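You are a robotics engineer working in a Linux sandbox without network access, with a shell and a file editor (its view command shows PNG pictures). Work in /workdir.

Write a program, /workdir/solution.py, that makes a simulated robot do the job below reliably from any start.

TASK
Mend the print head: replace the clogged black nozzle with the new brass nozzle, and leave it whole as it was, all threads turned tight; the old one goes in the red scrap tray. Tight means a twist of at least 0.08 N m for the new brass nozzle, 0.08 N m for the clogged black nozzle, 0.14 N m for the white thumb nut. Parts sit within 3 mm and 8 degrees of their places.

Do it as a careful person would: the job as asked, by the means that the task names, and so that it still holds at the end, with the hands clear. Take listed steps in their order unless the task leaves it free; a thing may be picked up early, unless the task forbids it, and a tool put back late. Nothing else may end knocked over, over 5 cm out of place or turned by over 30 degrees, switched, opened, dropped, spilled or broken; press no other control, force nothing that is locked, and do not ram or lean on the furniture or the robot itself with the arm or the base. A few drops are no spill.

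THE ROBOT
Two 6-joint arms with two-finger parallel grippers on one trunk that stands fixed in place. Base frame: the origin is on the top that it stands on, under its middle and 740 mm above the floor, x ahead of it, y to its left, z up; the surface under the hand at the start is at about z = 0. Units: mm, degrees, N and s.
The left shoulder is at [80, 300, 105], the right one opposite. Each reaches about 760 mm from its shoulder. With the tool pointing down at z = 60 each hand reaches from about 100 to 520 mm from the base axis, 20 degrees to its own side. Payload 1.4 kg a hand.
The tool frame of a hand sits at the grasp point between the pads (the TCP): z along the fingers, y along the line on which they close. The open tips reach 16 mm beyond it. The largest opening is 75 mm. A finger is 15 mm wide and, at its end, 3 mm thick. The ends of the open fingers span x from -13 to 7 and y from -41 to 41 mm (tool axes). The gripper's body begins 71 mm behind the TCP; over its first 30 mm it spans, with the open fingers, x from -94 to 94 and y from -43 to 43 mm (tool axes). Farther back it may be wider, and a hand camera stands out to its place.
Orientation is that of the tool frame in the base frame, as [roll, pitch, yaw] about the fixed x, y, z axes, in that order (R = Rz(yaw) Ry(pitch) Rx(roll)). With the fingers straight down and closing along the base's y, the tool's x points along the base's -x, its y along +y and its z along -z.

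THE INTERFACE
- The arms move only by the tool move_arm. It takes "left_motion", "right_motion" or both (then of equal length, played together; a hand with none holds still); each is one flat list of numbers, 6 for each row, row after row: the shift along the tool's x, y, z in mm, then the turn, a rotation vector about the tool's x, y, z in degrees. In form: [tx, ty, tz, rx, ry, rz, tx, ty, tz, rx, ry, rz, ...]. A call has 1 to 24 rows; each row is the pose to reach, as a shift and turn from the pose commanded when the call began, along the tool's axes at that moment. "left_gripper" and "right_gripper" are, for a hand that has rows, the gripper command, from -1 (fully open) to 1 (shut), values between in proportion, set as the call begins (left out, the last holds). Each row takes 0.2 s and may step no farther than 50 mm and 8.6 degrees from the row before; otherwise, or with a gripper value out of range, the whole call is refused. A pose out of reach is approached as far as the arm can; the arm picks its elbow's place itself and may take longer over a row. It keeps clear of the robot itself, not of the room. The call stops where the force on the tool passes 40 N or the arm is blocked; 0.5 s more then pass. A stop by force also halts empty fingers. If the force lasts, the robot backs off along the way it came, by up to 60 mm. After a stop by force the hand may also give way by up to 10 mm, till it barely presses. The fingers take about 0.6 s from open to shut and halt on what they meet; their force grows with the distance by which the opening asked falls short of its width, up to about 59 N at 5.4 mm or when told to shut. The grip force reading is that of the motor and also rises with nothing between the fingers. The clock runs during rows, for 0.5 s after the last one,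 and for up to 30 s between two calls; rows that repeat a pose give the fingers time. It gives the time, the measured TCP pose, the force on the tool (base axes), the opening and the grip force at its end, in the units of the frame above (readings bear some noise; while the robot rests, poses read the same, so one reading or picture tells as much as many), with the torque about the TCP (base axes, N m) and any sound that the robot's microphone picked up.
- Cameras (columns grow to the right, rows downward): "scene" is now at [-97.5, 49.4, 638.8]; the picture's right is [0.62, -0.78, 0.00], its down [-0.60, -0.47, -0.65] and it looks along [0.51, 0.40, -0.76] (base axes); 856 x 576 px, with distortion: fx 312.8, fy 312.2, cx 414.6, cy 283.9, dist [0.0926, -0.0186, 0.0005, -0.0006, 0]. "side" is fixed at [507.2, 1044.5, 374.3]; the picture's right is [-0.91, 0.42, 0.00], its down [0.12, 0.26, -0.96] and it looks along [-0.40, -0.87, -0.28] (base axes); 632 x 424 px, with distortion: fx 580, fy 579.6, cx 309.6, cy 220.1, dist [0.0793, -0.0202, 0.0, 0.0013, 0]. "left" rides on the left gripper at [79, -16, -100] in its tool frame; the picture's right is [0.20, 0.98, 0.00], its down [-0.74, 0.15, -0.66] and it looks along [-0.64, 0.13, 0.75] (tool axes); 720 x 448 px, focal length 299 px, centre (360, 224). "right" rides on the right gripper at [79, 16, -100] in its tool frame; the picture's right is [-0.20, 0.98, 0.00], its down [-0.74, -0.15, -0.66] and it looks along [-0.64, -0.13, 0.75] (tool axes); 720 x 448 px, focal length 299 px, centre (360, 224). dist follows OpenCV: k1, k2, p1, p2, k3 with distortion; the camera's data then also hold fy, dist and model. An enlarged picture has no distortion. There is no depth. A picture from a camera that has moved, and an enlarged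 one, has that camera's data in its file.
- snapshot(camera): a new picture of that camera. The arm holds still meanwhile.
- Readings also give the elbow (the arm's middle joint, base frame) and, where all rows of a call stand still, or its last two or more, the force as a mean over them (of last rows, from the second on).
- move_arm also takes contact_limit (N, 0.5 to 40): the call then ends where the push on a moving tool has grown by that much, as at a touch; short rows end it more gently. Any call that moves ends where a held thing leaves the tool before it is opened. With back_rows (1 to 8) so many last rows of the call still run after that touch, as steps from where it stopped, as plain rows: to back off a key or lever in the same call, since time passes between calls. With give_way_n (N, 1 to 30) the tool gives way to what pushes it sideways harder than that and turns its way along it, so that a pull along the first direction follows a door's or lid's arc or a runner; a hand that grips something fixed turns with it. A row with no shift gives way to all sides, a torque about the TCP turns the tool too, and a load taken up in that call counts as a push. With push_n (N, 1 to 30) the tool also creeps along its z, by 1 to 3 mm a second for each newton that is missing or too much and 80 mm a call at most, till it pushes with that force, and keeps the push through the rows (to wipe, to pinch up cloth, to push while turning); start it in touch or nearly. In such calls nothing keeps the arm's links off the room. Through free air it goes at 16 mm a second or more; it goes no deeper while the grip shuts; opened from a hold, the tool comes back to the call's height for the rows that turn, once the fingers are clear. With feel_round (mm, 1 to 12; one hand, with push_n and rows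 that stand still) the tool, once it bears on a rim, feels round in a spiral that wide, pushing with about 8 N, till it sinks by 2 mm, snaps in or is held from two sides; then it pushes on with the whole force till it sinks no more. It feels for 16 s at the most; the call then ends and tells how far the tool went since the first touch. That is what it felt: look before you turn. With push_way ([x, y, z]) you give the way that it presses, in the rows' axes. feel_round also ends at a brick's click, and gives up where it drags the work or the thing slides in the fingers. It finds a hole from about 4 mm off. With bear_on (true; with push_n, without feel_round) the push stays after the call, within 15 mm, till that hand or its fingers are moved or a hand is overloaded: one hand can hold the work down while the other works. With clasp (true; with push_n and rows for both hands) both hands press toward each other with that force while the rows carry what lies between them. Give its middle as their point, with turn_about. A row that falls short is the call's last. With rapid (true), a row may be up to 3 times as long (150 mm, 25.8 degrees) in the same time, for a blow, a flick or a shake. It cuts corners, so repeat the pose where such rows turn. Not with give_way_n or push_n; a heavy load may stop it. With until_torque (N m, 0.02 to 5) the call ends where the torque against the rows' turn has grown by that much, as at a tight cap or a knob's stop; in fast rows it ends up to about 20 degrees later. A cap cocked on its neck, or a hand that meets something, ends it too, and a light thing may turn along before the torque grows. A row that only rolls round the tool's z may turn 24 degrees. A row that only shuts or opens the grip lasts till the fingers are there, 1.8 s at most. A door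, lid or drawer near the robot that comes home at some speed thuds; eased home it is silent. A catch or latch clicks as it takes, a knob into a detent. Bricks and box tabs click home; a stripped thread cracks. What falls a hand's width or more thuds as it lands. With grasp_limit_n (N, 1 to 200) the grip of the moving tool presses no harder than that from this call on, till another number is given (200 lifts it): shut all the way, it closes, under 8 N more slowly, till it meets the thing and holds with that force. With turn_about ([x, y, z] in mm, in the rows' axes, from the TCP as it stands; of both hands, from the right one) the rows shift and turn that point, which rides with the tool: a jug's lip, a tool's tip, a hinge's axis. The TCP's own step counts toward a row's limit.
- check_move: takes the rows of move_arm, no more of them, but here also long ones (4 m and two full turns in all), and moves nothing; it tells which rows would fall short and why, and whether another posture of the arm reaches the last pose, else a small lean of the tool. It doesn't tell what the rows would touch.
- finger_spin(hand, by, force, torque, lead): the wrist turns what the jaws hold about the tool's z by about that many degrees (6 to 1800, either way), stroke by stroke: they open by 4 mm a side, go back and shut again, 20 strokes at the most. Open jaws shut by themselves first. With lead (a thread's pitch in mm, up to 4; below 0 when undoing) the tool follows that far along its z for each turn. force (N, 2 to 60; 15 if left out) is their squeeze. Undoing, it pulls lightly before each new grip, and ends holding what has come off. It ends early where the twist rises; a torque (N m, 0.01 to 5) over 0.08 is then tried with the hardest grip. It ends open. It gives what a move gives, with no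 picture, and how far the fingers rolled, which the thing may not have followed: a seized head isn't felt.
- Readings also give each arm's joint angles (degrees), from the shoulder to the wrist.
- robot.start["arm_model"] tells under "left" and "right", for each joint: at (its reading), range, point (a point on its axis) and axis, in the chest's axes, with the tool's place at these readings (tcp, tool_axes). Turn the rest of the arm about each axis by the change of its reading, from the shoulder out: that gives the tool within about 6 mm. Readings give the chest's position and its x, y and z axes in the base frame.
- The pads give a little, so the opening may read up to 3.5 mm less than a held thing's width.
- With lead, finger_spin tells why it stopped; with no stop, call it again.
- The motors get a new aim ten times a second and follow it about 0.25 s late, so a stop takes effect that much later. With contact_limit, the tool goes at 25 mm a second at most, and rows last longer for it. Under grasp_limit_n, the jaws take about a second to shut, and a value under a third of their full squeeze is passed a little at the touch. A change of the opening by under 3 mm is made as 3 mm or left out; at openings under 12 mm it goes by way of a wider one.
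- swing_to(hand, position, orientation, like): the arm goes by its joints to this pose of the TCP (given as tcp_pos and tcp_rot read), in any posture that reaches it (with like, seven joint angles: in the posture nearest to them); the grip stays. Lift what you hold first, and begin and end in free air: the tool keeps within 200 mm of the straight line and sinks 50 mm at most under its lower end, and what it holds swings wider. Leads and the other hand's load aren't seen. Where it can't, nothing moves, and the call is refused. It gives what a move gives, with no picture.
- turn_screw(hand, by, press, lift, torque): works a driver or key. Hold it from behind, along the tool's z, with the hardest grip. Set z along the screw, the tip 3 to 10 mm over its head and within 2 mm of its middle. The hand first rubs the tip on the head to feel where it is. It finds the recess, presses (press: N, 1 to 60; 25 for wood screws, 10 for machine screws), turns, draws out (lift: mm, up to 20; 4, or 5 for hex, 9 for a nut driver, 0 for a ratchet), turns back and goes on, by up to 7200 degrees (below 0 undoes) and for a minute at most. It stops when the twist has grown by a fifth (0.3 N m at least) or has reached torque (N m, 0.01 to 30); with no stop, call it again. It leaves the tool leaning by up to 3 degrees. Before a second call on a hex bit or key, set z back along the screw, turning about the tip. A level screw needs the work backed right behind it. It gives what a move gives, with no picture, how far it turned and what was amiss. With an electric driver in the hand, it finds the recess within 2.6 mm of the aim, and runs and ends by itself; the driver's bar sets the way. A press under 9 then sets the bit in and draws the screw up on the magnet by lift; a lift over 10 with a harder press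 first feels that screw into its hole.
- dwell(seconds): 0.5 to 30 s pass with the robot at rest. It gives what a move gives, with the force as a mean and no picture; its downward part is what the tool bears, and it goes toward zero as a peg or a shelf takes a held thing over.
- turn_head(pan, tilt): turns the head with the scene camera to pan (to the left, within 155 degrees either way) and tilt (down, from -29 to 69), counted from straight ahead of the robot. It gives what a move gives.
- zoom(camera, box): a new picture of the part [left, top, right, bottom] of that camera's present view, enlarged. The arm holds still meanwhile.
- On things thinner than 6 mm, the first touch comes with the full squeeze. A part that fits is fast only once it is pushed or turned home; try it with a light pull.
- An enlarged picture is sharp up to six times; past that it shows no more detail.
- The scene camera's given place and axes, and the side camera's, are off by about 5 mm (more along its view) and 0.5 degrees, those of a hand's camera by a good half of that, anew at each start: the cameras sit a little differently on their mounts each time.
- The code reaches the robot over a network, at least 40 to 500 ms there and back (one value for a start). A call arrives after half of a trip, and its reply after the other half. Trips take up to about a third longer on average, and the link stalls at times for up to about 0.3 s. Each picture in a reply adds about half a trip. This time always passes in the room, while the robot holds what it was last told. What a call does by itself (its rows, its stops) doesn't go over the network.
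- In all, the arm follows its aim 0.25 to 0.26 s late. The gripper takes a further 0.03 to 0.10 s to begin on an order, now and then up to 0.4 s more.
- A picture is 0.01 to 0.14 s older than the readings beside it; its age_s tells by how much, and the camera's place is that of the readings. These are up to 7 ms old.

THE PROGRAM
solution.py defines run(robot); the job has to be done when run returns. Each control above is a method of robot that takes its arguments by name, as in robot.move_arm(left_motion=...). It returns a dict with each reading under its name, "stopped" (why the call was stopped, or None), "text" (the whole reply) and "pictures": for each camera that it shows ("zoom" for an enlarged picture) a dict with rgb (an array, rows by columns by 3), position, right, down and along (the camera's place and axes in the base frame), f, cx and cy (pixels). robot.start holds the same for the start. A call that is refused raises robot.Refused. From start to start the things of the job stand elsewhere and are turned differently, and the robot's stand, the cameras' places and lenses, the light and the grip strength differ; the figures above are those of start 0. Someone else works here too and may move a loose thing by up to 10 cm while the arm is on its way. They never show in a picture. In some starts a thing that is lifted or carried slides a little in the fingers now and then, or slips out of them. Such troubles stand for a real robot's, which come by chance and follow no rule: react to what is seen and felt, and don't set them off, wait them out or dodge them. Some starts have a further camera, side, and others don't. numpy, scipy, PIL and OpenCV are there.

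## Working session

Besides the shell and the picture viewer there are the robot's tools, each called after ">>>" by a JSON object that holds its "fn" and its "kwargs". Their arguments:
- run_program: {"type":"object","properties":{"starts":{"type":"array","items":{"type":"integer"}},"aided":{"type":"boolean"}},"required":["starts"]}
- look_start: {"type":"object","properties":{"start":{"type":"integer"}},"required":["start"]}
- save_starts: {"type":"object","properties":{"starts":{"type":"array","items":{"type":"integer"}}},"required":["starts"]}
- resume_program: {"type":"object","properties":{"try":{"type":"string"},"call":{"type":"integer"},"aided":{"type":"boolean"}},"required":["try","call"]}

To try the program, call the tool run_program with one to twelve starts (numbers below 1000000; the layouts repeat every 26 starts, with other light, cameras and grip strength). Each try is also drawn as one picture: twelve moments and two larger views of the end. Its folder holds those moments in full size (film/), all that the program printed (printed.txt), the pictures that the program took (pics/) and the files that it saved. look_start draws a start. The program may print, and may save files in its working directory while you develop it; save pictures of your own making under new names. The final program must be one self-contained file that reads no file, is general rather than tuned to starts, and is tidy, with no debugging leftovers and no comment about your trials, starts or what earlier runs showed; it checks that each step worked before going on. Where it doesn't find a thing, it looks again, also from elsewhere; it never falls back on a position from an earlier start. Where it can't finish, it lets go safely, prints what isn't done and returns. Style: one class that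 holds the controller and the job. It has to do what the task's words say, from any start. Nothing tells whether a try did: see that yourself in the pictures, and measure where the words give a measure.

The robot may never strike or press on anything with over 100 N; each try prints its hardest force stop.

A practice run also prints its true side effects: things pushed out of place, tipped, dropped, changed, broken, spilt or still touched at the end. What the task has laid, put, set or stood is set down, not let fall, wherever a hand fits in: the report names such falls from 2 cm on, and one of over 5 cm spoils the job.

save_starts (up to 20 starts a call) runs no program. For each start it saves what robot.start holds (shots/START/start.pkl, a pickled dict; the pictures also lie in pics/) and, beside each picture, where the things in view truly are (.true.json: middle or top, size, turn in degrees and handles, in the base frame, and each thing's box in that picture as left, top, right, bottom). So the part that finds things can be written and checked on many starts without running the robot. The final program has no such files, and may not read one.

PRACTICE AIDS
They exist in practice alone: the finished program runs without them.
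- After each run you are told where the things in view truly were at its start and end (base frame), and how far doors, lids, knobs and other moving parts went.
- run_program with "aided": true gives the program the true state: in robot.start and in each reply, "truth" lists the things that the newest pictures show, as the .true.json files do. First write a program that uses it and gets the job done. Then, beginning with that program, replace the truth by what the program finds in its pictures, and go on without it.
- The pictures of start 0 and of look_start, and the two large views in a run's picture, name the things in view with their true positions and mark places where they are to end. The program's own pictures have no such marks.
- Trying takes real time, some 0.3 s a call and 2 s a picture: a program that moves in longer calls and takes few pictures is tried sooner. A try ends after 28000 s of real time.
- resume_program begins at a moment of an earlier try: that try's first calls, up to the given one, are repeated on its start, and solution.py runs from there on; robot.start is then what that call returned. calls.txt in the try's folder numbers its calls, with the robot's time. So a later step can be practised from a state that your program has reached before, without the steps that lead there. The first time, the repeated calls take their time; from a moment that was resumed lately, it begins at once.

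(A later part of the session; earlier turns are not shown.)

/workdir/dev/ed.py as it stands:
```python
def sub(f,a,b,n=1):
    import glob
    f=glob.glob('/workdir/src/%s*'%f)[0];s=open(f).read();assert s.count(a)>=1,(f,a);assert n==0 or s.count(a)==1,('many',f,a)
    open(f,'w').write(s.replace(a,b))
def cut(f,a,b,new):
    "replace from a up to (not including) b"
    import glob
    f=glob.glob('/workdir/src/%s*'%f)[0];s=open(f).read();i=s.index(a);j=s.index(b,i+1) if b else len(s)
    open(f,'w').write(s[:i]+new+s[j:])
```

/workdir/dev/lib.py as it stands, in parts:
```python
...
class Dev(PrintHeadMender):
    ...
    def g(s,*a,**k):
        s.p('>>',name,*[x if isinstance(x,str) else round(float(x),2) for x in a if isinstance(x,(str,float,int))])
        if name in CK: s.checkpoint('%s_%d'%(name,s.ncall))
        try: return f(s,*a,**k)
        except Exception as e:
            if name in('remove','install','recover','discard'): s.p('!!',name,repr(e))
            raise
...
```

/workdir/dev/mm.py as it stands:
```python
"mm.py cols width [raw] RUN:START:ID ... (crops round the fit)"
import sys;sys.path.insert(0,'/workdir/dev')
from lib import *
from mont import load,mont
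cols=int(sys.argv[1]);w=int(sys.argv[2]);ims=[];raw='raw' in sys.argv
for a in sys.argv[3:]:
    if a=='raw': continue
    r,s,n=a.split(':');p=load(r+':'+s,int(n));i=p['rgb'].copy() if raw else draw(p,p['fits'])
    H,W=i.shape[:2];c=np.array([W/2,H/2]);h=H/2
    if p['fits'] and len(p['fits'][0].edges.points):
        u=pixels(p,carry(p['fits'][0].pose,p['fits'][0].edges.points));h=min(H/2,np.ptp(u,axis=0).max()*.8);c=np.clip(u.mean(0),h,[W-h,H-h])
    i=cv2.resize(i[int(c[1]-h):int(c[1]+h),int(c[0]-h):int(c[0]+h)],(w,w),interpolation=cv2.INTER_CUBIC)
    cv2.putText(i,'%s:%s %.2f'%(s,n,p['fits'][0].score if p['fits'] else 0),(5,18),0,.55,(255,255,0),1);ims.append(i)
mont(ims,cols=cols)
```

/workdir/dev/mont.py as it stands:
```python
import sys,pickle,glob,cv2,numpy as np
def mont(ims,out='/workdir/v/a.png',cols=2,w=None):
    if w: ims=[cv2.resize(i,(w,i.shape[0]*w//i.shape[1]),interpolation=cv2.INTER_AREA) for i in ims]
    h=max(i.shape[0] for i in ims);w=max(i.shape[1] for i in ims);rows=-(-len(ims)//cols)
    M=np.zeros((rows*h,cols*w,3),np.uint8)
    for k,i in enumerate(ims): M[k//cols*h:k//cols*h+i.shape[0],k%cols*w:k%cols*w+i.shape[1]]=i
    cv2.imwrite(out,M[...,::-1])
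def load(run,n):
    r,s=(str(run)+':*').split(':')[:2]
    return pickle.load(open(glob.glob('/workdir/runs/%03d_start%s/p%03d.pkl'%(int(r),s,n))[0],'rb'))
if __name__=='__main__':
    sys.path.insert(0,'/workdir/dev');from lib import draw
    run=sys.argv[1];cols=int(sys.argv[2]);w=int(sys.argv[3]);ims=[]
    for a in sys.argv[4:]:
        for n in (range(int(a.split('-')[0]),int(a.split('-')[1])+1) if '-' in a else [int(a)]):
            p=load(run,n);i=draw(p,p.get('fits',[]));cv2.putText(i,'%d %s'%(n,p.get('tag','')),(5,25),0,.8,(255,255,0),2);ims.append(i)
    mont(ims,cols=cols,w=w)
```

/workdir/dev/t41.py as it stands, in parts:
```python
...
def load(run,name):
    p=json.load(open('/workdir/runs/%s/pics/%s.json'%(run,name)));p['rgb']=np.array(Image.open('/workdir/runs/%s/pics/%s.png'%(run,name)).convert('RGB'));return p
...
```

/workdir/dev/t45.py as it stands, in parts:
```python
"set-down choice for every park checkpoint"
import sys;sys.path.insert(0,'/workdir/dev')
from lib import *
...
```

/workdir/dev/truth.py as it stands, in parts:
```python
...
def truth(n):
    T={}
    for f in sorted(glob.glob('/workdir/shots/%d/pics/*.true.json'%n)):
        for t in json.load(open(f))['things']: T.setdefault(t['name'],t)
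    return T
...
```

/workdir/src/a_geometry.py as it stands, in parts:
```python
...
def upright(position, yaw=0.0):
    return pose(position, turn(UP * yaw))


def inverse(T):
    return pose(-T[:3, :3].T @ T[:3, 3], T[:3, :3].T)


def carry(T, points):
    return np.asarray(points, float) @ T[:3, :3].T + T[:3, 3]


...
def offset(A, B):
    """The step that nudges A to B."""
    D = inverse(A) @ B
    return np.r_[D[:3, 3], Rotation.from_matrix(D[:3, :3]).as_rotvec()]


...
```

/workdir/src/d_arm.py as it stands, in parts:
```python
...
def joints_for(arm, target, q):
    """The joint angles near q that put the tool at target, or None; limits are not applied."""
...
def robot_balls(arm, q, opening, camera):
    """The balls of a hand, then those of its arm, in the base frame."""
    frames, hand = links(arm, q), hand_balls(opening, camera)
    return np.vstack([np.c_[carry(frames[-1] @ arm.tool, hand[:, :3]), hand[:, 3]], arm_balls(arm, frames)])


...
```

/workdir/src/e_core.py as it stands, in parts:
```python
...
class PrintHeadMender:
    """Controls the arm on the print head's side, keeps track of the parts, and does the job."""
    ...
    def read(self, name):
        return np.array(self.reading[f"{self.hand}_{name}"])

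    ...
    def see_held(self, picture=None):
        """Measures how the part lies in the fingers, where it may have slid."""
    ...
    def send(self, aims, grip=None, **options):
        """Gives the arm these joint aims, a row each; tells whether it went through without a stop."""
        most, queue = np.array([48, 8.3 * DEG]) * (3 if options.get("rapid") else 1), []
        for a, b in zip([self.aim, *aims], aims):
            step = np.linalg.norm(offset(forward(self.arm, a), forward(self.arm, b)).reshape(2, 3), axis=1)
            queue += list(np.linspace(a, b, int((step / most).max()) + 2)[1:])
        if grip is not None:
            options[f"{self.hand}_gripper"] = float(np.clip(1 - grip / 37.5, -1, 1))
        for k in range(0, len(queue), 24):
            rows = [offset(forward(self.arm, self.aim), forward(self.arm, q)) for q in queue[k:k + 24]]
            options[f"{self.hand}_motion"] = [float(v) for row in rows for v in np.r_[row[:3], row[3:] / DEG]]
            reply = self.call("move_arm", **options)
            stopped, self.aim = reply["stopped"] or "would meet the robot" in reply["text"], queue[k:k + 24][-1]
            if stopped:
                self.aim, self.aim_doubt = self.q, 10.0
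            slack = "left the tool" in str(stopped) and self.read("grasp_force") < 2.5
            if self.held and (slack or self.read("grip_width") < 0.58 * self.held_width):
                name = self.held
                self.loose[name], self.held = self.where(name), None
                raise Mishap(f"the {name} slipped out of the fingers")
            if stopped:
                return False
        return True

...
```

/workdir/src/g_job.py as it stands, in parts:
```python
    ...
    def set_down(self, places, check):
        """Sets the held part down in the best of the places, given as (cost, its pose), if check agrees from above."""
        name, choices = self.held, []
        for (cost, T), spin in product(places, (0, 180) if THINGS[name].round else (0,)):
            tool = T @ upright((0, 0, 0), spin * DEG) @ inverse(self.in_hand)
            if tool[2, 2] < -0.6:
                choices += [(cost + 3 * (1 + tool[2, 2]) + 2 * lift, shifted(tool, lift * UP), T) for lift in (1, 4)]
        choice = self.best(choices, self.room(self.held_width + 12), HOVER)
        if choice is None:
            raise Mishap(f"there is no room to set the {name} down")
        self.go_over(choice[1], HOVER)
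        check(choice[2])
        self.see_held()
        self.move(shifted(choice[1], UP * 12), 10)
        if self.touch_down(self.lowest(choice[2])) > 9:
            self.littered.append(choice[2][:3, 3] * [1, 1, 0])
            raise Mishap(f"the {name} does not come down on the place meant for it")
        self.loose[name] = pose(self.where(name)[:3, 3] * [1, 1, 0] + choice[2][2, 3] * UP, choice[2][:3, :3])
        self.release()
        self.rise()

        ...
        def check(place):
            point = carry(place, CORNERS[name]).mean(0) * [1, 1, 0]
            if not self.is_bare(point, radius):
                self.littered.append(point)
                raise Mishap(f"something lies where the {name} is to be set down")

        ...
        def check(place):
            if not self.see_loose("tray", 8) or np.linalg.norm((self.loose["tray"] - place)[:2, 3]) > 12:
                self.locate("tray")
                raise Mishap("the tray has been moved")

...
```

```bash
cd /workdir && n=$(grep -n ">> install heater sock" runs/042_start1310/log.txt | head -1 | cut -d: -f1) && sed -n "$n,\$p" runs/042_start1310/log.txt | cut -c1-200 | head -90
```

```text
>> install heater sock
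CHECKPOINT install_308 call 308
>> fetch heater sock
>> pick_up heater sock
#309 551s/666 move_arm 1r {'gripper': -0.12} -> p [ -3.5   0.1 122.4] z [-0.2  0. ] j6 -105 F [ 0.3  2.3 -3.8] Tz -0.03 w 41.9 0.0
#310 556s/669 move_arm 16r  -> p [ 18.2 162.6  62. ] z [0.1 0.2] j6 -71 F [-3.   4.9 -2.1] Tz -0.08 w 41.9 0.1
  pic 132 see_loose score 0.80 n 691 surprise [-0.   3.3 -0.8  0.6 -1.3  0. ]
#312 558s/673 move_arm 7r  -> p [ 21.7 164.4  54. ] z [0.1 0.3] j6 -70 F [0.6 0.4 2.5] Tz -0.05 w 41.9 0.0
  pic 133 see_loose score 0.79 n 690 surprise [ 1.5 -0.6  0.2  0.4 -1.1 -0. ]
#314 561s/676 move_arm 7r  -> p [ 21.4 162.1  50.6] z [0.  0.1] j6 -70 F [ 1.2 -1.8  3. ] Tz -0.07 w 41.9 0.1
  pic 134 see_loose score 0.79 n 690 surprise [ 0.4  0.4  0.1  0.5 -1.1  0. ]
#316 564s/679 move_arm 10r {'contact_limit': 12} -> p [ 21.8 162.3  27.6] z [-0.   0.2] j6 -70 F [-0.8  1.7  1.2] Tz -0.06 w 41.9 0.1
  pic 135 see_loose score 0.77 n 710 surprise [ 0.2  0.2 -0.1  0.5 -1.1  0. ]
#318 566s/682 move_arm 1r {'grasp_limit_n': 30.0, 'gripper': 0.36} -> p [ 22.6 162.2  26.5] z [-0.1  0.2] j6 -70 F [0.8 0.7 2.1] Tz -0.02 w 18.9 24.5
#319 568s/684 move_arm 8r  -> p [ 22.7 164.4  58.5] z [0.  0.6] j6 -70 F [ 0.3 -0.3 -3.3] Tz 0.0 w 23.9 0.1
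  pic 136 see_held score 0.13 n 597 moved [-2.9  0.2 -1.3  0.7 -1.9  0. ] rel [ 19.  163.7 -35.    1.2  -1.9]
!! install Mishap('the heater sock is not seen in the fingers')
>> recover heater sock
#321 571s/687 move_arm 6r  -> p [ 22.8 164.4  84.5] z [0.  0.6] j6 -70 F [ 0.2 -0.4 -4. ] Tz -0.03 w 23.9 0.0
>> install heater sock
CHECKPOINT install_321 call 321
>> fetch heater sock
>> put_on heater sock
CHECKPOINT put_on_321 call 321
#322 575s/692 move_arm 17r  -> p [ -1.    2.2 139.7] z [0.1 0. ] j6 4 F [ 2.1 -4.1  1.8] Tz -0.11 w 23.9 0.1
  pic 137 see_head score 0.66 n 848 surprise [-1.4 -1.3 -0.9 -0.3  0.1 -0.4]
  pic 138 see_held score 0.14 n 373 moved [ 5.3  0.1  4.7 -0.4  5.2 -0. ] rel [ 0.3  6.6 52.8 -4.6  3.3]
!! install Mishap('the heater sock is not seen in the fingers')
>> recover heater sock
>> install heater sock
CHECKPOINT install_323 call 323
>> fetch heater sock
>> put_on heater sock
CHECKPOINT put_on_323 call 323
#324 581s/699 move_arm 18r  -> p [ -1.5  -1.4 140.3] z [-0.   0.2] j6 68 F [ 1.7 -2.2  3.8] Tz -0.02 w 23.9 0.0
  pic 139 see_head score 0.72 n 678 surprise [-1.6 -1.1  0.3 -0.   0.2 -0.4]
  pic 140 see_held score 0.04 n 563 moved [-0.3  0.  -0.1 -0.1  0.  -0. ] rel [ 0.9 -0.9 47.5 -0.3 -0.7]
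!! install Mishap('the heater sock is not seen in the fingers')
>> recover heater sock
>> lay_out heater sock
>> park
CHECKPOINT park_325 call 325
>> set_down
#326 589s/712 move_arm 15r  -> p [ 98.  140.   62.9] z [-0.3  0.3] j6 59 F [-1.3  4.2 -0.6] Tz 0.03 w 23.9 0.0
  pic 141 bare n 417 top [0.04 0.03]
  pic 142 see_held score 0.02 n 571 moved [-0.3 -0.  -0.2  0.  -0.1  0. ] rel [ 98.7 139.9 -30.2   0.7  -0.3]
>> recover heater sock
#329 592s/716 move_arm 6r  -> p [ 98.3 144.4  84.6] z [-0.3  0.7] j6 59 F [-0.3  0.3 -3.6] Tz 0.06 w 23.9 0.1
>> install heater sock
CHECKPOINT install_329 call 329
>> fetch heater sock
>> put_on heater sock
CHECKPOINT put_on_329 call 329
#330 598s/720 move_arm 24r  -> p [ 13.2   9.8 152.8] z [1.5 2.3] j6 -43 F [ 1.1 -2.9  2.5] Tz 0.04 w 23.9 0.1
#331 600s/721 move_arm 6r  -> p [  1.6  -0.9 140.3] z [ 0. -0.] j6 -69 F [ 1.2 -3.   2.4] Tz 0.04 w 23.9 0.0
  pic 143 see_head score 0.66 n 574 surprise [ 1.1  1.9  0.5  0.2 -0.1 -0.6]
  pic 144 see_held score 0.12 n 549 moved [ 0.2  0.   0.1  0.   0.2 -0. ] rel [-0.  -2.4 47.6 -0.3  0.3]
!! install Mishap('the heater sock is not seen in the fingers')
>> recover heater sock
>> install heater sock
CHECKPOINT install_332 call 332
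>> fetch heater sock
>> put_on heater sock
CHECKPOINT put_on_332 call 332
#333 607s/728 move_arm 24r  -> p [ 27.1 -38.1 165.3] z [5.4 8.5] j6 25 F [-0.5 -0.4  2.6] Tz -0.08 w 23.9 0.0
#334 611s/730 move_arm 20r  -> p [ -0.5  -0.1 140.6] z [-0.1  0.1] j6 107 F [ 1.6 -2.3  2.4] Tz -0.12 w 23.9 0.1
  pic 145 see_head score 0.74 n 628 surprise [-1.  -2.7 -0.7 -0.5  0.1 -0.1]
  pic 146 see_held score 0.04 n 549 moved [-0.1 -0.  -0.2  0.1 -0.2 -0. ] rel [ 1.   1.8 48.6 -0.1  0.4]
!! install Mishap('the heater sock is not seen in the fingers')
>> recover heater sock
>> lay_out heater sock
>> park
CHECKPOINT park_335 call 335
>> set_down
#336 622s/745 move_arm 24r  -> p [ 63.7  97.2 103.9] z [-0.3 -0.6] j6 20 F [-2.8  5.2 -2.2] Tz 0.05 w 23.9 0.0
#337 624s/746 move_arm 9r  -> p [ 99.4 140.5  62.5] z [-0.4 -0.2] j6 -12 F [-2.6  6.3 -0.6] Tz 0.06 w 23.9 0.1
  pic 147 bare n 388 top [0.01 0.01]
  pic 148 see_held score 0.03 n 560 moved [ 1.6  0.1  1.8 -0.1  0.1  0. ] rel [ 99.8 141.4 -28.4  -0.1   0.5]
>> recover heater sock
#340 627s/751 move_arm 6r  -> p [101.2 144.2  84.1] z [-0.2  0.6] j6 -12 F [ 0.6  0.  -3.9] Tz 0.01 w 23.9 0.0
>> install heater sock
CHECKPOINT install_340 call 340
>> fetch heater sock
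>> put_on heater sock
CHECKPOINT put_on_340 call 340
#341 632s/755 move_arm 18r  -> p [ -1.1   1.7 140.6] z [-0.1  0.1] j6 34 F [ 2.3 -2.4  1.8] Tz -0.06 w 23.9 0.0
  pic 149 see_head score 0.70 n 632 surprise [-0.3 -1.4 -0.1 -0.2 -0.  -0.3]
  pic 150 see_held score 0.11 n 546 moved [ 0.6 -0.   0.7  0.   1.5  0. ] rel [-0.2  2.2 48.7 -1.5  0.6]
!! install Mishap('the heater sock is not seen in the fingers')
>> park
```

```bash
cd /workdir && for d in runs/04[12]_* runs/039_*; do awk -v d=$d '/>> pick_up heater sock/{f=1;n=0} f&&/grasp_limit_n/{g=1} g&&/^#/{printf "%s/%s ",$(NF-1),$NF; n++; if(n==5){print d;f=0;g=0}} g&&/see_held/{printf "[%s] ",$5}' $d/log.txt; done | sed 's/runs.//' | head -50
```

```text
24.1/4.1 24.1/4.5 [0.35] 24.1/4.9 [0.44] 24.1/4.7 [0.48] 24.1/5.1 041_start1040
24.3/4.2 24.3/4.0 [0.38] 24.3/3.0 24.3/3.6 [0.50] 24.3/4.4 041_start1067
measured/one 23.4/5.6 [0.33] 23.4/6.2 23.4/5.9 [0.47] 23.4/5.9 041_start1149
24.6/4.8 24.6/5.2 [0.37] 24.6/5.0 [0.51] 24.6/4.8 [0.51] 24.6/5.7 041_start1259
24.6/4.2 24.5/4.0 [0.37] 24.5/4.5 [0.46] 24.5/3.8 [0.46] 24.5/4.1 041_start1287
23.7/6.2 23.7/5.4 [0.33] 23.7/5.9 [0.44] 23.7/6.1 [0.44] 23.7/6.5 041_start1310
measured/one 23.8/7.5 [0.37] 23.8/6.6 [0.48] 23.8/7.0 [0.51] 23.8/7.0 041_start1314
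24.2/5.1 24.2/5.0 [0.40] 24.2/5.1 [0.49] 24.2/5.2 [0.51] 24.2/4.9 041_start1317
measured/one 24.1/5.7 [0.35] 24.1/5.5 [0.45] 24.1/5.6 [0.49] 27.0/20.4 041_start1319
measured/one 23.7/4.9 [0.33] 23.7/5.4 23.7/5.0 [0.41] 23.7/4.8 041_start1324
measured/one 23.8/5.1 [0.36] 23.8/5.4 [0.47] 23.8/5.4 [0.52] 23.8/5.4 041_start138
24.6/3.4 24.6/4.1 [0.36] 24.6/4.3 [0.47] 24.6/3.6 [0.51] 24.6/4.2 042_start1309
18.9/24.5 23.9/0.1 [0.13] 23.9/0.0 23.9/0.1 [0.14] 23.9/0.0 042_start1310
25.0/4.3 25.0/4.0 [0.41] 25.0/4.7 [0.52] 25.0/4.6 [0.54] 25.0/4.6 042_start2003
24.4/4.4 24.4/3.8 [0.37] 24.4/4.3 [0.48] 24.4/4.0 [0.48] 24.4/4.0 042_start2004
measured/one 23.9/5.8 [0.34] 23.9/5.0 23.9/5.2 [0.48] 23.9/5.2 042_start2006
measured/one 23.8/7.2 [0.34] 23.8/6.7 [0.45] 23.8/6.8 [0.51] 23.8/6.8 042_start2009
measured/one 24.6/4.5 [0.40] 24.8/4.8 [0.42] 24.8/4.3 [0.63] 27.2/30.8 042_start2011
24.8/3.7 24.8/4.1 [0.41] 24.8/3.9 24.8/4.2 [0.53] 24.8/4.0 042_start2013
measured/one 23.8/4.9 [0.30] 23.8/5.8 [0.45] 23.8/4.7 [0.45] 23.8/4.7 042_start2015
measured/one 22.9/7.5 [0.32] 22.9/7.7 [0.34] 22.9/7.3 [0.39] 22.9/7.6 042_start2021
measured/one 23.9/4.7 [0.35] 23.9/4.7 23.9/4.3 [0.46] 23.9/4.4 042_start2022
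measured/one 23.3/6.2 [0.30] 23.3/6.1 [0.44] 26.7/22.8 [0.65] 26.9/30.2 042_start2026
24.6/4.5 24.6/3.2 [0.37] 24.6/3.0 24.6/3.8 [0.42] 24.6/3.8 039_start156
24.8/5.4 24.8/5.3 [0.36] 24.8/5.3 [0.49] 24.8/5.5 [0.48] 24.8/5.4 039_start157
24.5/3.9 24.5/3.5 [0.40] 24.5/3.7 [0.48] 24.5/3.5 [0.50] 24.5/4.4 039_start158
24.3/2.2 24.6/3.6 [0.39] 24.6/4.0 [0.46] 24.6/4.3 [0.44] 24.6/3.7 039_start159
23.2/6.0 23.2/5.4 [0.32] 23.2/5.8 [0.47] 23.2/6.4 [0.45] 23.2/6.3 039_start160
24.1/6.4 24.1/5.3 [0.36] 24.1/5.9 [0.47] 24.1/5.7 [0.48] 24.1/6.2 039_start167
measured/one 23.1/5.8 [0.33] 23.1/6.4 [0.40] 23.1/5.9 [0.45] 23.1/5.8 039_start169
24.6/4.6 24.6/5.0 [0.42] 24.6/4.5 [0.45] 24.6/4.8 [0.49] 24.6/4.5 039_start175
23.0/5.4 23.2/5.1 [0.32] 23.2/5.9 23.2/5.7 [0.47] 23.2/5.8 039_start176
24.2/5.0 24.2/4.6 [0.35] 24.2/5.7 [0.49] 24.2/5.6 [0.49] 24.2/4.9 039_start178
23.9/6.2 measured/one 23.9/6.6 [0.34] 23.9/6.4 23.9/6.9 039_start180
```

```bash
cd /workdir && python3 dev/mm.py 3 500 042:1310:135 042:1310:136 042:1310:138
```

```text
(no output)
```

View /workdir/v/a.png

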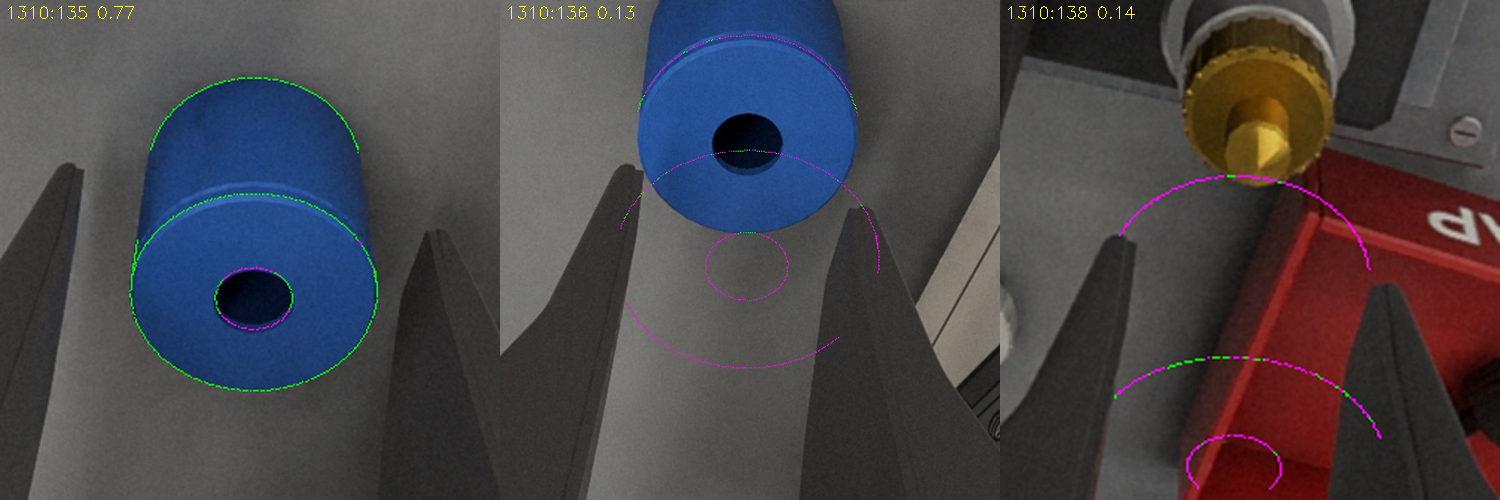

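```bash
cd /workdir && cat > /tmp/e2.py <<'E'
import sys;sys.path.insert(0,'/workdir/dev')
from ed import *
sub('e','''            slack = "left the tool" in str(stopped) and self.read("grasp_force") < 2.5
''','''            slack = self.read("grasp_force") < (2.5 if "left the tool" in str(stopped) else 0.8)
''')
sub('g','''        check(choice[2])
        self.see_held()
''','''        check(choice[2])
        with suppress(Mishap):
            self.see_held()
''')
E
python3 /tmp/e2.py; grep -h -B3 -A1 "MOVED.*leaflet" runs/041_start{1259,1317,138}/log.txt | cut -c1-170 | head -70; echo; grep -h "^#.* w [0-9.]* 0\.[0-9]" runs/04[12]_*/log.txt | wc -l
```

```text
  pic 53 bare n 910 top [0.03 0.03]
  pic 54 see_held score 0.67 n 580 moved [ 0.1  0.2 -0.4 -0.2 -0.7  0.4] rel [-111.6  185.7  -37.9    8.4  -12.8]
#141 283s/340 move_arm 3r  -> p [-72.4 180.   34.9] z [ 4.8 12.5] j6 9 F [0.2 0.2 1.3] Tz -0.02 w 33.5 29.3
  MOVED #142 print head leaflet [5. 0. 0.]
#142 286s/345 move_arm 10r {'contact_limit': 10} -> p [-70.9 183.3  21.6] z [ 4.7 13.3] j6 9 F [-1.4 -0.1  6.6] Tz -0.03 w 33.5 29.5
--
  pic 195 see_loose score 0.77 n 835 surprise [-1.2 -1.4 -0.7 -0.3  0.1 -0.2]
#397 796s/980 move_arm 7r  -> p [-69.  188.4  44.4] z [ 4.4 12.6] j6 10 F [ 0.6 -0.2  3.3] Tz -0.06 w 48.4 0.0
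  pic 196 see_loose score 0.76 n 831 surprise [ 0.1  0.1 -0.7 -0.2 -0.   0.1]
  MOVED #399 print head leaflet [ 2. -1.  0.]
#399 800s/984 move_arm 11r {'contact_limit': 12} -> p [-70.7 188.2  17.7] z [ 3.8 12.8] j6 10 F [-2.   0.1  6.7] Tz 0.04 w 48.4 0.1
--
#112 220s/273 move_arm 2r {'contact_limit': 10} -> p [-37.1 101.4  17. ] z [ 1.4 -0.7] j6 78 F [-1.1 -0.4  9.2] Tz 0.01 w 20.9 40.9
#113 222s/274 move_arm 2r {'contact_limit': 10} -> p [-36.5 100.8  16.7] z [ 1.4 -0.8] j6 78 F [-2.5  1.5 16. ] Tz -0.06 w 20.9 41.1
#114 223s/276 move_arm 4r  -> p [-36.5 101.4  17.7] z [ 1.4 -0.7] j6 78 F [-4.9 -1.3  2.5] Tz 0.0 w 20.9 41.5
  MOVED #115 print head leaflet [2. 1. 0.]
#115 225s/278 move_arm 1r {'gripper': 0.12} -> p [-37.1 100.5  18. ] z [ 1.4 -0.9] j6 78 F [2.9 1.4 3.6] Tz 0.01 w 32.6 0.1
--
#171 314s/415 move_arm 2r {'contact_limit': 10} -> p [-19.1 100.3  26. ] z [ 0.7 -0.3] j6 66 F [0.3 1.7 2.7] Tz -0.03 w 27.3 30.1
#172 315s/416 move_arm 2r {'contact_limit': 10} -> p [-18.8 100.3  25.2] z [ 0.7 -0.3] j6 66 F [0.1 0.4 8.9] Tz -0.05 w 27.3 30.5
#173 316s/418 move_arm 2r  -> p [-18.8 100.4  25.5] z [ 0.7 -0.3] j6 67 F [-4.  -2.2  4.1] Tz -0.03 w 27.3 30.2
  MOVED #174 print head leaflet [3. 1. 0.]
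#174 318s/419 move_arm 1r {'gripper': -0.05} -> p [-18.8  99.4  25.6] z [ 0.6 -0.5] j6 67 F [-5.2 -1.6  4.5] Tz 0.09 w 39.0 0.0

4861
```

```bash
cd /workdir && cat src/d_arm.py | sed -n 60,109p; grep -n "def find_leaflet" -A48 src/c_vision.py
```

```text
    return np.linalg.norm((b - a) * [350, 350, 350, 200, 200, 80], axis=-1)


def winding_way(start, goal, corners, is_free):
    """Grows trees of free ways from both ends through the corners until they meet; gives that way, or None."""
    trees = [[start]], [[goal]]
    for corner in corners:
        ways = [tree[way_length(np.array([way[-1] for way in tree]), corner).argmin()] + [corner] for tree in trees]
        free = [is_free(*way[-2:]) for way in ways]
        if all(free):
            way = ways[0] + ways[1][-2::-1]
            for k in range(len(way) - 2, 0, -1):
                if is_free(way[k - 1], way[k + 1]):
                    del way[k]
            return way
        if any(free):
            trees[free[1]].append(ways[free[1]])
    return None


def hand_balls(opening, camera):
    """Balls (x, y, z, radius) that fill the hand, in the tool's frame, roomier away from the tips."""
    balls = [(x, y, -92, 27) for x in (-75, -44, -12) for y in (-20, 20)]
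    balls += [(-44, 0, -130, 36), (-44, 0, -170, 42), (*camera * [1.05, 1, 1.05], 23),
              (*camera * [0.65, 0.6, 1.05], 13), (*camera * [0.3, 0.2, 1.1], 13)]
    for z in (12.2, 9, 5, 0, -6, -13, -21, -30, -40, -52, -63):
        back, r = (np.interp(z, (-70, -36, -12.4, 14.3), v) for v in ((-95, -47, -28, -6), (13.5, 8.8, 4, 1.8)))
        balls += [(x, side * (opening / 2 + r), z, r) for x in np.linspace(back + r, 6.4 - r, 5) for side in (-1, 1)]
    balls = np.array(balls, float)
    balls[:, 3] += 0.04 * (12 - balls[:, 2])
    return balls


def arm_balls(arm, frames):
    """Balls that fill an arm from its foot to its wrist; the first two are the foot, the next five the upper arm."""
    foot, shoulder, elbow, wrist, motor, _ = np.einsum("kij,kj->ki", frames[:, :3, :3], arm.points) + frames[:, :3, 3]
    return np.array([(*foot[:2], 30, 42), (*shoulder, 50),
                     *[(*shoulder + t * (elbow - shoulder), 45) for t in (0.2, 0.4, 0.6, 0.8, 1)],
                     *[(*elbow + t * (wrist - elbow), 48) for t in (0.2, 0.4, 0.6, 0.8)],
                     (*wrist, 60), (*motor, 66), (*motor + 45 * frames[4, :3, :3] @ arm.ways[4], 48)])


def robot_balls(arm, q, opening, camera):
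    """The balls of a hand, then those of its arm, in the base frame."""
    frames, hand = links(arm, q), hand_balls(opening, camera)
    return np.vstack([np.c_[carry(frames[-1] @ arm.tool, hand[:, :3]), hand[:, 3]], arm_balls(arm, frames)])


def ball_gap(a, b):
    return (np.linalg.norm(a[:, None, :3] - b[:, :3], axis=2) - a[:, 3:] - b[:, 3]).min()
248:def find_leaflet(pictures, head, balls):
249-    """Searches behind the print head for the leaflet's print; gives its pose and the weight of the evidence."""
250-    across, up = np.meshgrid(np.arange(-200, 201, 20), np.arange(290, 0, -20))
251-    face, ink = np.c_[across.ravel(), -97 + 0.51 * up.ravel(), 0.86 * up.ravel()], LEAFLET_PRINT.ravel()
252-
253-    def evidence(places):
254-        turns = head[:3, :3] @ turn(places[:, 2:] * UP)
255-        points = face @ turns.transpose(0, 2, 1) + carry(head, places * [1, 1, 0])[:, None]
256-        total = 0
257-        for picture in pictures:
258-            X = carry(inverse(camera_pose(picture)), points)
259-            uv, blur = pixels(picture, X), 6 * picture["f"] / max(np.linalg.norm(X.mean((0, 1))), 200)
260-            facing = ((picture["position"] - points[:, 0]) * (turns @ [0, -0.86, 0.51])).sum(1) > 20
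261-            w = sample(unhidden(picture, balls), uv) * (X[..., 2] > 50) * facing[:, None] + 1e-6
262-            grey = sample(cv2.GaussianBlur(picture["rgb"].mean(2).astype(np.float32), (0, 0), blur), uv)
263-            a, b = (v - (w * v).sum(1, keepdims=True) / w.sum(1, keepdims=True) for v in (grey, ink))
264-            match = (w * a * b).sum(1) / np.sqrt((w * (a * a + 20)).sum(1) * (w * b * b).sum(1))
265-            total = total + w.sum(1) * np.maximum(match, 0) ** 4
266-        return total
267-
268-    places = np.array(list(product(range(-200, 251, 14), range(130, 381, 14), np.arange(-30, 31, 5) * DEG)))
269-    around = np.array(list(product(range(-2, 3), repeat=3))) * [1, 1, 1 / 200]
270-    for step in (5, 2):
271-        best = places[np.argsort(-evidence(places))[:6]]
272-        places = (best[:, None] + step * around).reshape(-1, 3)
273-    weights = evidence(places)
274-    x, y, yaw = places[weights.argmax()]
275-    return head @ upright((x, y, 0), yaw), weights.max()
```

```bash
cd /workdir && cat > dev/t46.py <<'E'
"nearest robot balls to the leaflet at the pictures of a run"
import sys;sys.path.insert(0,'/workdir/dev')
from lib import *
class Refused(Exception): pass
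class R:
    Refused=KeyError;start={}
import re
def go(d,tx,ty,tyaw,top=3):
    s=PrintHeadMender(R);vars(s).update(pickle.load(open(d+'/ck_done.pkl','rb')))
    Lt=upright((tx,ty,0),tyaw*DEG);Le=s.loose['leaflet']
    print(d,'leaflet est-true',(offset(Lt,Le)*K)[[0,1,5]].round(1))
    out=[]
    for f in sorted(glob.glob(d+'/p[0-9]*.pkl')):
        p=pickle.load(open(f,'rb'))
        if 'tool' not in p: continue
        q=joints_for(s.arm,p['tool'],p['q'])
        if q is None: continue
        b=robot_balls(s.arm,q,p['width'],p['mount'][:3,3]);r=[]
        for L in(Lt,Le):
            F=LEAFLET[0].fence@inverse(L);g=(b[:,:3]@F[:,:3].T+F[:,3]).max(1)-b[:,3];r.append((g.min(),g.argmin()))
        k=r[0][1];out.append((r[0][0],f[-7:-4],p['tag'],'est %.0f'%r[1][0],'ball',k-len(b) if k>100 else k,'in leaflet',carry(inverse(Lt),b[k,:3]).round(),'in tool',carry(inverse(p['tool']),b[k,:3]).round()))
    for o in sorted(out,key=lambda o:o[0])[:top]: print('  %.0f'%o[0],*o[1:])
if __name__=='__main__':
    import truth as TR
    for d in sys.argv[1:]:
        n=int(d.split('start')[-1]);t=TR.truth(n%26).get('print head leaflet')
        if t: go(d,*t['centre'][:2],t['yaw'])
E
python3 dev/t46.py runs/041_start1259 runs/041_start1317 runs/041_start138 runs/042_start2011 runs/042_start1309 runs/042_start1310 2>&1 | cut -c1-170; grep -c "MOVED.*leaflet" runs/041*/log.txt | tr '\n' ' '
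```

```text
runs/041_start1259 leaflet est-true [-5.9 14.5  0.3]
  4 197 see_loose est 16 ball -23 in leaflet [-107.  -62.   98.] in tool [-73.  37. -63.]
  17 196 see_loose est 29 ball -23 in leaflet [-106.  -61.  123.] in tool [-73.  37. -63.]
  17 195 see_loose est 29 ball -23 in leaflet [-106.  -61.  124.] in tool [-73.  37. -63.]
runs/041_start1317 leaflet est-true [-2.6  2.9  0.9]
  32 041 see_loose est 32 ball -24 in leaflet [-174.  -81.  121.] in tool [-73. -29. -63.]
  32 065 see_loose est 32 ball -24 in leaflet [-240.  -80.  123.] in tool [-73. -32. -63.]
  35 040 see_held est 35 ball 0 in leaflet [-183.  -84.  153.] in tool [-75. -20. -92.]
runs/041_start138 leaflet est-true [-1.9  3.1  0.7]
  17 185 see_loose est 18 ball -23 in leaflet [-148.  -78.   96.] in tool [-73.  37. -63.]
  27 070 see_loose est 29 ball -24 in leaflet [-82. -75. 122.] in tool [-73. -32. -63.]
  29 183 see_loose est 30 ball -23 in leaflet [-151.  -77.  122.] in tool [-73.  37. -63.]
runs/042_start2011 leaflet est-true [3.4 2.6 0.1]
  -8 098 spot est -11 ball -19 in leaflet [217. -46.  89.] in tool [-39.  50. -63.]
  -1 093 see_loose est -4 ball 7 in leaflet [258. -36. 183.] in tool [ -44.    0. -170.]
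  0 094 see_loose est -3 ball 7 in leaflet [260. -37. 186.] in tool [ -44.    0. -170.]
runs/042_start1309 leaflet est-true [-6.7 -3.7  0.6]
  32 184 see_loose est 28 ball 29 in leaflet [ -33. -131.    9.] in tool [  4. -21.   9.]
  43 183 see_loose est 40 ball 19 in leaflet [ -33. -131.   30.] in tool [  4. -21.  12.]
  44 182 see_loose est 41 ball 19 in leaflet [ -36. -133.   30.] in tool [  4. -21.  12.]
runs/042_start1310 leaflet est-true [-1.9  8.5  0.1]
  16 135 see_loose est 23 ball -1 in leaflet [ 51. -56. 194.] in tool [ -73.   79. -166.]
  27 064 see_loose est 34 ball -1 in leaflet [-66. -51. 225.] in tool [ -54.  -84. -166.]
  27 134 see_loose est 34 ball -1 in leaflet [ 50. -56. 217.] in tool [ -73.   79. -166.]
runs/041_start1040/log.txt:0 runs/041_start1067/log.txt:0 runs/041_start1149/log.txt:0 runs/041_start1259/log.txt:2 runs/041_start1287/log.txt:0 runs/041_start1309/log.txt:0 runs/041_start1310/log.txt:0 runs/041_start1314/log.txt:0 runs/041_start1317/log.txt:1 runs/041_start1319/log.txt:0 runs/041_start1324/log.txt:0 runs/041_start138/log.txt:1 
```

```bash
cd /workdir && n=$(grep -n ">> install new nozzle" runs/042_start2011/log.txt | head -1 | cut -d: -f1) && sed -n "$n,\$p" runs/042_start2011/log.txt | grep -v CHECKPOINT | sed 's/move_arm //; s/ Tz [-0-9.]*//' | cut -c1-135 | head -84
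```

```text
>> install new nozzle
>> fetch new nozzle
>> pick_up new nozzle
#224 447s/517 1r {'gripper': 0.47} -> p [-193.6   30.1   61.5] z [ 9.5 35.5] j6 -76 F [ 3.5  2.5 -0.4] w 19.6 0.1
#225 453s/521 24r  -> p [111.9  23.3  65.1] z [15.6 18.9] j6 -39 F [ 1.2 -3.5  0.7] w 19.6 0.1
#226 455s/522 3r  -> p [120.6   4.6  60.7] z [15.9 18.1] j6 -37 F [ 1.5 -4.3  1.8] w 19.6 0.0
  pic 90 see_loose score 0.09 n 1096 surprise [  2.2 -27.6   4.   -3.7   0.1  -1. ]
!! install Mishap('the new nozzle is no longer as it was')
>> recover new nozzle
#228 458s/527 6r  -> p [121.8  -3.4  82.5] z [15.8 18. ] j6 -35 F [ 2.  -0.7 -3.8] w 19.6 0.0
#229 460s/528 1r {'gripper': -1.0} -> p [121.7  -4.4  83.4] z [15.5 18.1] j6 -34 F [ 1.7  3.1 -3.7] w 75.0 0.1
>> locate new nozzle
>> spot new nozzle
  pic 91 spot score 0.68 n 1009 at [194.9  75.1   9.9]
>> install new nozzle
>> fetch new nozzle
>> pick_up new nozzle
#232 467s/545 1r {'gripper': 0.15} -> p [122.   -4.3  83.7] z [15.5 18.1] j6 -34 F [ 1.5  2.1 -2.2] w 32.3 0.0
#233 473s/549 24r  -> p [190.4  77.3  87.7] z [-1.4 -8.7] j6 -18 F [-1.4  6.4 -2.6] w 32.3 0.1
#234 475s/550 5r  -> p [191.   83.4  43.8] z [ -2.  -23.3] j6 -14 F [-2.3  9.5 -0.9] w 32.3 0.2
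  pic 92 see_loose score 0.51 n 1129 surprise [-0.4  0.5 -8.9 -0.2  0.8 -0. ]
#236 479s/553 7r  -> p [187.   78.9  44. ] z [ -1.8 -24.9] j6 -14 F [ 0.5 -2.3  2.7] w 32.3 0.1
  pic 93 see_loose score 0.53 n 1139 surprise [ 0.1 -1.  -0.4  0.1  0.1 -0. ]
#238 482s/557 7r  -> p [188.6  80.1  45.8] z [ -1.5 -24.3] j6 -14 F [-0.7  3.9  1.2] w 32.3 0.0
  pic 94 see_loose score 0.52 n 1131 surprise [-0.   0.1 -0.2  1.1 -0.1  0. ]
#240 486s/561 11r {'contact_limit': 12} -> p [190.8  77.   26.5] z [ -1.5 -24.4] j6 -14 F [-0.2  5.6 -1.9] w 32.3 0.1 stopped in row 11
  pic 95 see_loose score 0.52 n 1169 surprise [ 0.1 -1.   0.1 -0.7  0.2  0. ]
#242 489s/566 4r {'contact_limit': 12} -> p [192.9  77.3  26.4] z [ -1.7 -24. ] j6 -13 F [-0.2  6.3  0.7] w 32.3 0.0 stopped in row 4 (
  pic 96 see_loose score 0.52 n 1159 surprise [-0.1  0.3 -0.  -0.   0.1  0. ]
#244 492s/570 3r {'contact_limit': 12} -> p [193.   77.3  26.2] z [ -1.5 -23.9] j6 -13 F [-1.6  6.5  0.4] w 32.3 0.0 stopped in row 3 (
  pic 97 see_loose score 0.52 n 1162 surprise [-0.1 -0.  -0.2  0.3  0.2  0. ]
!! install Mishap('the fingers do not get round the new nozzle')
>> recover new nozzle
#246 496s/574 8r  -> p [192.3  89.8  53.9] z [  0.  -22.4] j6 -14 F [-1.2 -1.7 -2.7] w 32.3 0.1
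#247 497s/575 1r {'gripper': -1.0} -> p [188.7  93.1  53.5] z [ -0.9 -21.6] j6 -15 F [ 1.8 -2.9 -1.8] w 74.6 0.0
>> locate new nozzle
>> spot new nozzle
  pic 98 spot score 0.66 n 1130 at [192.9  69.2   9. ]
>> install new nozzle
>> fetch new nozzle
>> pick_up new nozzle
#250 504s/595 1r {'gripper': 0.31} -> p [189.7  91.4  54.5] z [ -0.4 -22. ] j6 -15 F [ 2.9 -8.1 -0.6] w 25.8 0.0
#251 511s/601 24r  -> p [168.2  79.7  58.3] z [40.  17.5] j6 -1 F [ 1.4 -3.6  0.7] w 25.8 0.1
#252 512s/601 2r  -> p [165.   77.1  55.8] z [41.  18.4] j6 -1 F [ 2.6 -4.2  1.2] w 25.8 0.0
  pic 99 see_loose score 0.58 n 1022 surprise [-5.1  3.5  4.3 -0.9 -1.8  0.4]
#254 515s/606 7r  -> p [171.3  70.1  42.9] z [41.7 18.9] j6 1 F [2.  1.2 3.4] w 25.8 0.0
  pic 100 see_loose score 0.62 n 1078 surprise [-0.2 -1.1  1.6  0.5 -1.2  0.2]
#256 519s/609 7r  -> p [170.8  71.5  41.9] z [41.3 18.7] j6 1 F [1.3 1.3 2.8] w 25.8 0.0
  pic 101 see_loose score 0.63 n 1073 surprise [-0.4  0.2 -0.1  0.  -1.   0.1]
#258 523s/613 11r {'contact_limit': 12} -> p [178.2  64.2  21.8] z [41.2 18.6] j6 3 F [-1.2  5.1  5. ] w 25.8 0.2 stopped in row 11 (le
  pic 102 see_loose score 0.63 n 988 surprise [-0.5  0.4  1.5  0.1 -0.1  0. ]
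#260 526s/617 2r {'contact_limit': 12} -> p [178.3  63.7  21.5] z [41.1 18.8] j6 4 F [-1.7  5.3  0.8] w 25.8 0.0 stopped in row 2 (left
  pic 103 see_loose score 0.64 n 982 surprise [-0.2 -0.3  0.   0.2 -0.1  0. ]
#262 529s/621 2r {'contact_limit': 12} -> p [178.4  63.7  21.5] z [41.2 18.7] j6 4 F [-0.6  4.3  1.5] w 25.8 0.1 stopped in row 2 (left
  pic 104 see_loose score 0.62 n 990 surprise [-0.2 -0.1  0.1 -0.4 -0.5  0.1]
#264 531s/626 1r {'grasp_limit_n': 30.0, 'gripper': 1.0} -> p [178.   63.9  21.6] z [41.2 18.8] j6 4 F [-1.6  1.5  0.2] w 16.8 28.2
#265 534s/628 10r  -> p [160.3  80.4  59.4] z [40.6 19.3] j6 -1 F [-1.5 -1.  -4.6] w 16.8 28.4
  pic 105 see_held score 0.63 n 973 moved [-0.4  0.5 -1.   0.6 -1.1 -0. ] rel [174.5  86.9 -38.1 -59.   67.6]
>> lay_out new nozzle
>> park
>> set_down
#267 545s/649 24r  -> p [-93.3 107.2  85.7] z [-12.    9.6] j6 87 F [-2.9  1.2 -2.8] w 16.8 28.6
#268 550s/653 17r  -> p [-298.8  -83.7   64.4] z [ -7.3 -38.6] j6 110 F [-5.6  0.1 -0.2] w 16.8 28.4
  pic 106 bare n 486 top [0.33 0.02]
  pic 107 see_held score 0.59 n 972 moved [-0.5  0.4 -1.6  0.8 -1.4 -0. ] rel [-300.8  -97.9  -34.7   76.7   63.7]
#271 553s/657 3r  -> p [-294.8  -87.8   36.8] z [ -6.6 -39.2] j6 110 F [ 0.2 -1.4  2.2] w 16.8 29.0
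#272 555s/660 9r {'contact_limit': 10} -> p [-295.7  -87.9   23.6] z [ -6.7 -39.1] j6 110 F [ 1.7 -0.8  4.4] w 16.8 28.6
#273 557s/661 2r {'contact_limit': 10} -> p [-296.1  -88.8   22.7] z [ -7.  -39.4] j6 110 F [ 4.5 -2.7  9.5] w 16.8 28.6
#274 558s/662 1r  -> p [-296.   -88.9   23. ] z [ -7.1 -39.4] j6 110 F [ 5.6 -1.7  5.4] w 16.8 28.7
#275 559s/663 1r {'gripper': 0.23} -> p [-295.8  -89.6   21.5] z [ -6.8 -39.6] j6 110 F [-5.4 -1.5  0. ] w 28.8 0.0
#276 562s/664 9r  -> p [-299.3  -87.2   58.9] z [ -7.1 -39.4] j6 110 F [ 0.6 -0.2 -2.8] w 28.8 0.0
  pic 108 see_loose score 0.65 n 1020 surprise [ 1.3  0.4  1.1 -1.  -0.4  0.1]
>> pick_up new nozzle
#278 565s/667 1r {'gripper': 0.15} -> p [-299.5  -87.4   61.6] z [ -7.1 -39.4] j6 110 F [-2.4 -0.6 -2.1] w 31.8 0.1
#279 570s/670 24r  -> p [-233.6 -114.6   63.7] z [11.9 -3.8] j6 -8 F [ 1.9  0.  -1.2] w 31.8 0.0
#280 576s/674 20r  -> p [-299.7 -111.4   60. ] z [ 5.3 31.9] j6 -110 F [-1.1 -2.  -0.2] w 31.8 0.0
  pic 109 see_loose score 0.56 n 1007 surprise [ 0.   1.2 -6.6  1.2  0.1  0.1]
#282 579s/678 7r  -> p [-298.4 -103.4   45. ] z [ 6.1 32. ] j6 -110 F [-0.4  0.1  2.4] w 31.8 0.1
  pic 110 see_loose score 0.54 n 1059 surprise [ 0.7 -0.3 -2.  -0.  -0.1  0.1]
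#284 582s/681 7r  -> p [-297.5 -102.5   42.8] z [ 6.1 32.4] j6 -110 F [0.5 0.  2.9] w 31.8 0.1
  pic 111 see_loose score 0.56 n 1002 surprise [ 0.5  0.  -1.4  1.9  0.7  0.1]
#286 586s/684 7r  -> p [-296.8 -100.1   40.4] z [ 6.2 32.4] j6 -109 F [-0.4  1.9  1.7] w 31.8 0.0
  pic 112 see_loose score 0.53 n 1004 surprise [ 0.4  0.  -0.4 -0.2  0.4  0.1]
#288 590s/690 10r {'contact_limit': 12} -> p [-298.1 -100.8   18.3] z [ 6.1 32.4] j6 -109 F [-1.  -1.3  1.9] w 31.8 0.0
```

```bash
cd /workdir && grep -h "grasp_limit_n.*'gripper': 0.36" runs/04[12]_*/log.txt runs/039*/log.txt | sed 's/.* w /w /' | cut -c1-260 | sort | awk 'NR<=14'; sed -n '/def best/,/return min(rated/p' src/e_core.py
```

```text
w 18.9 24.5
w 22.9 7.5 stopped in row 1 (right hand): the held thing left the tool; the commanded pose is now the measured one
w 23.0 5.4
w 23.1 5.7 stopped in row 1 (left hand): the held thing left the tool; the commanded pose is now the measured one
w 23.2 6.0
w 23.3 6.1 stopped in row 1 (left hand): the held thing left the tool; the commanded pose is now the measured one
w 23.4 6.3 stopped in row 1 (right hand): the held thing left the tool; the commanded pose is now the measured one
w 23.7 4.8 stopped in row 1 (left hand): the held thing left the tool; the commanded pose is now the measured one
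w 23.7 6.2
w 23.8 4.8 stopped in row 1 (left hand): the held thing left the tool; the commanded pose is now the measured one
w 23.8 5.6 stopped in row 1 (right hand): the held thing left the tool; the commanded pose is now the measured one
w 23.8 6.6 stopped in row 1 (left hand): the held thing left the tool; the commanded pose is now the measured one
w 23.8 7.3 stopped in row 1 (left hand): the held thing left the tool; the commanded pose is now the measured one
w 23.9 4.0 stopped in row 1 (right hand): the held thing left the tool; the commanded pose is now the measured one
    def best(self, choices, gap, hover=0.0):
        """Of (cost, tool pose, ...) choices, the cheapest that the arm reaches with room to spare, or None.
        Postures like those in which the present step has gone wrong cost more."""
        rated = []
        for choice in sorted(choices, key=lambda choice: choice[0]):
            if rated and choice[0] >= min(rating for rating, _ in rated):
                break
            low = posture(self.arm, choice[1])
            if self.leeway(low) > 3 and gap(low) > -0.5:
                high = joints_for(self.arm, lifted(choice[1], hover), low)
                if self.leeway(high) > 0 and gap(high) > 0:
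                    spare = min(self.leeway(low), self.leeway(high) + 3)
                    doubt = sum(3 * np.exp(-((low - q) ** 2).sum() / (35 * DEG) ** 2) for q in self.shunned)
                    rated.append((choice[0] + 3 / (1 + gap(low)) + 8 / (1 + gap(high)) + 8 / spare + doubt, choice))
        return min(rated, key=lambda rating: rating[0])[1] if rated else None
```

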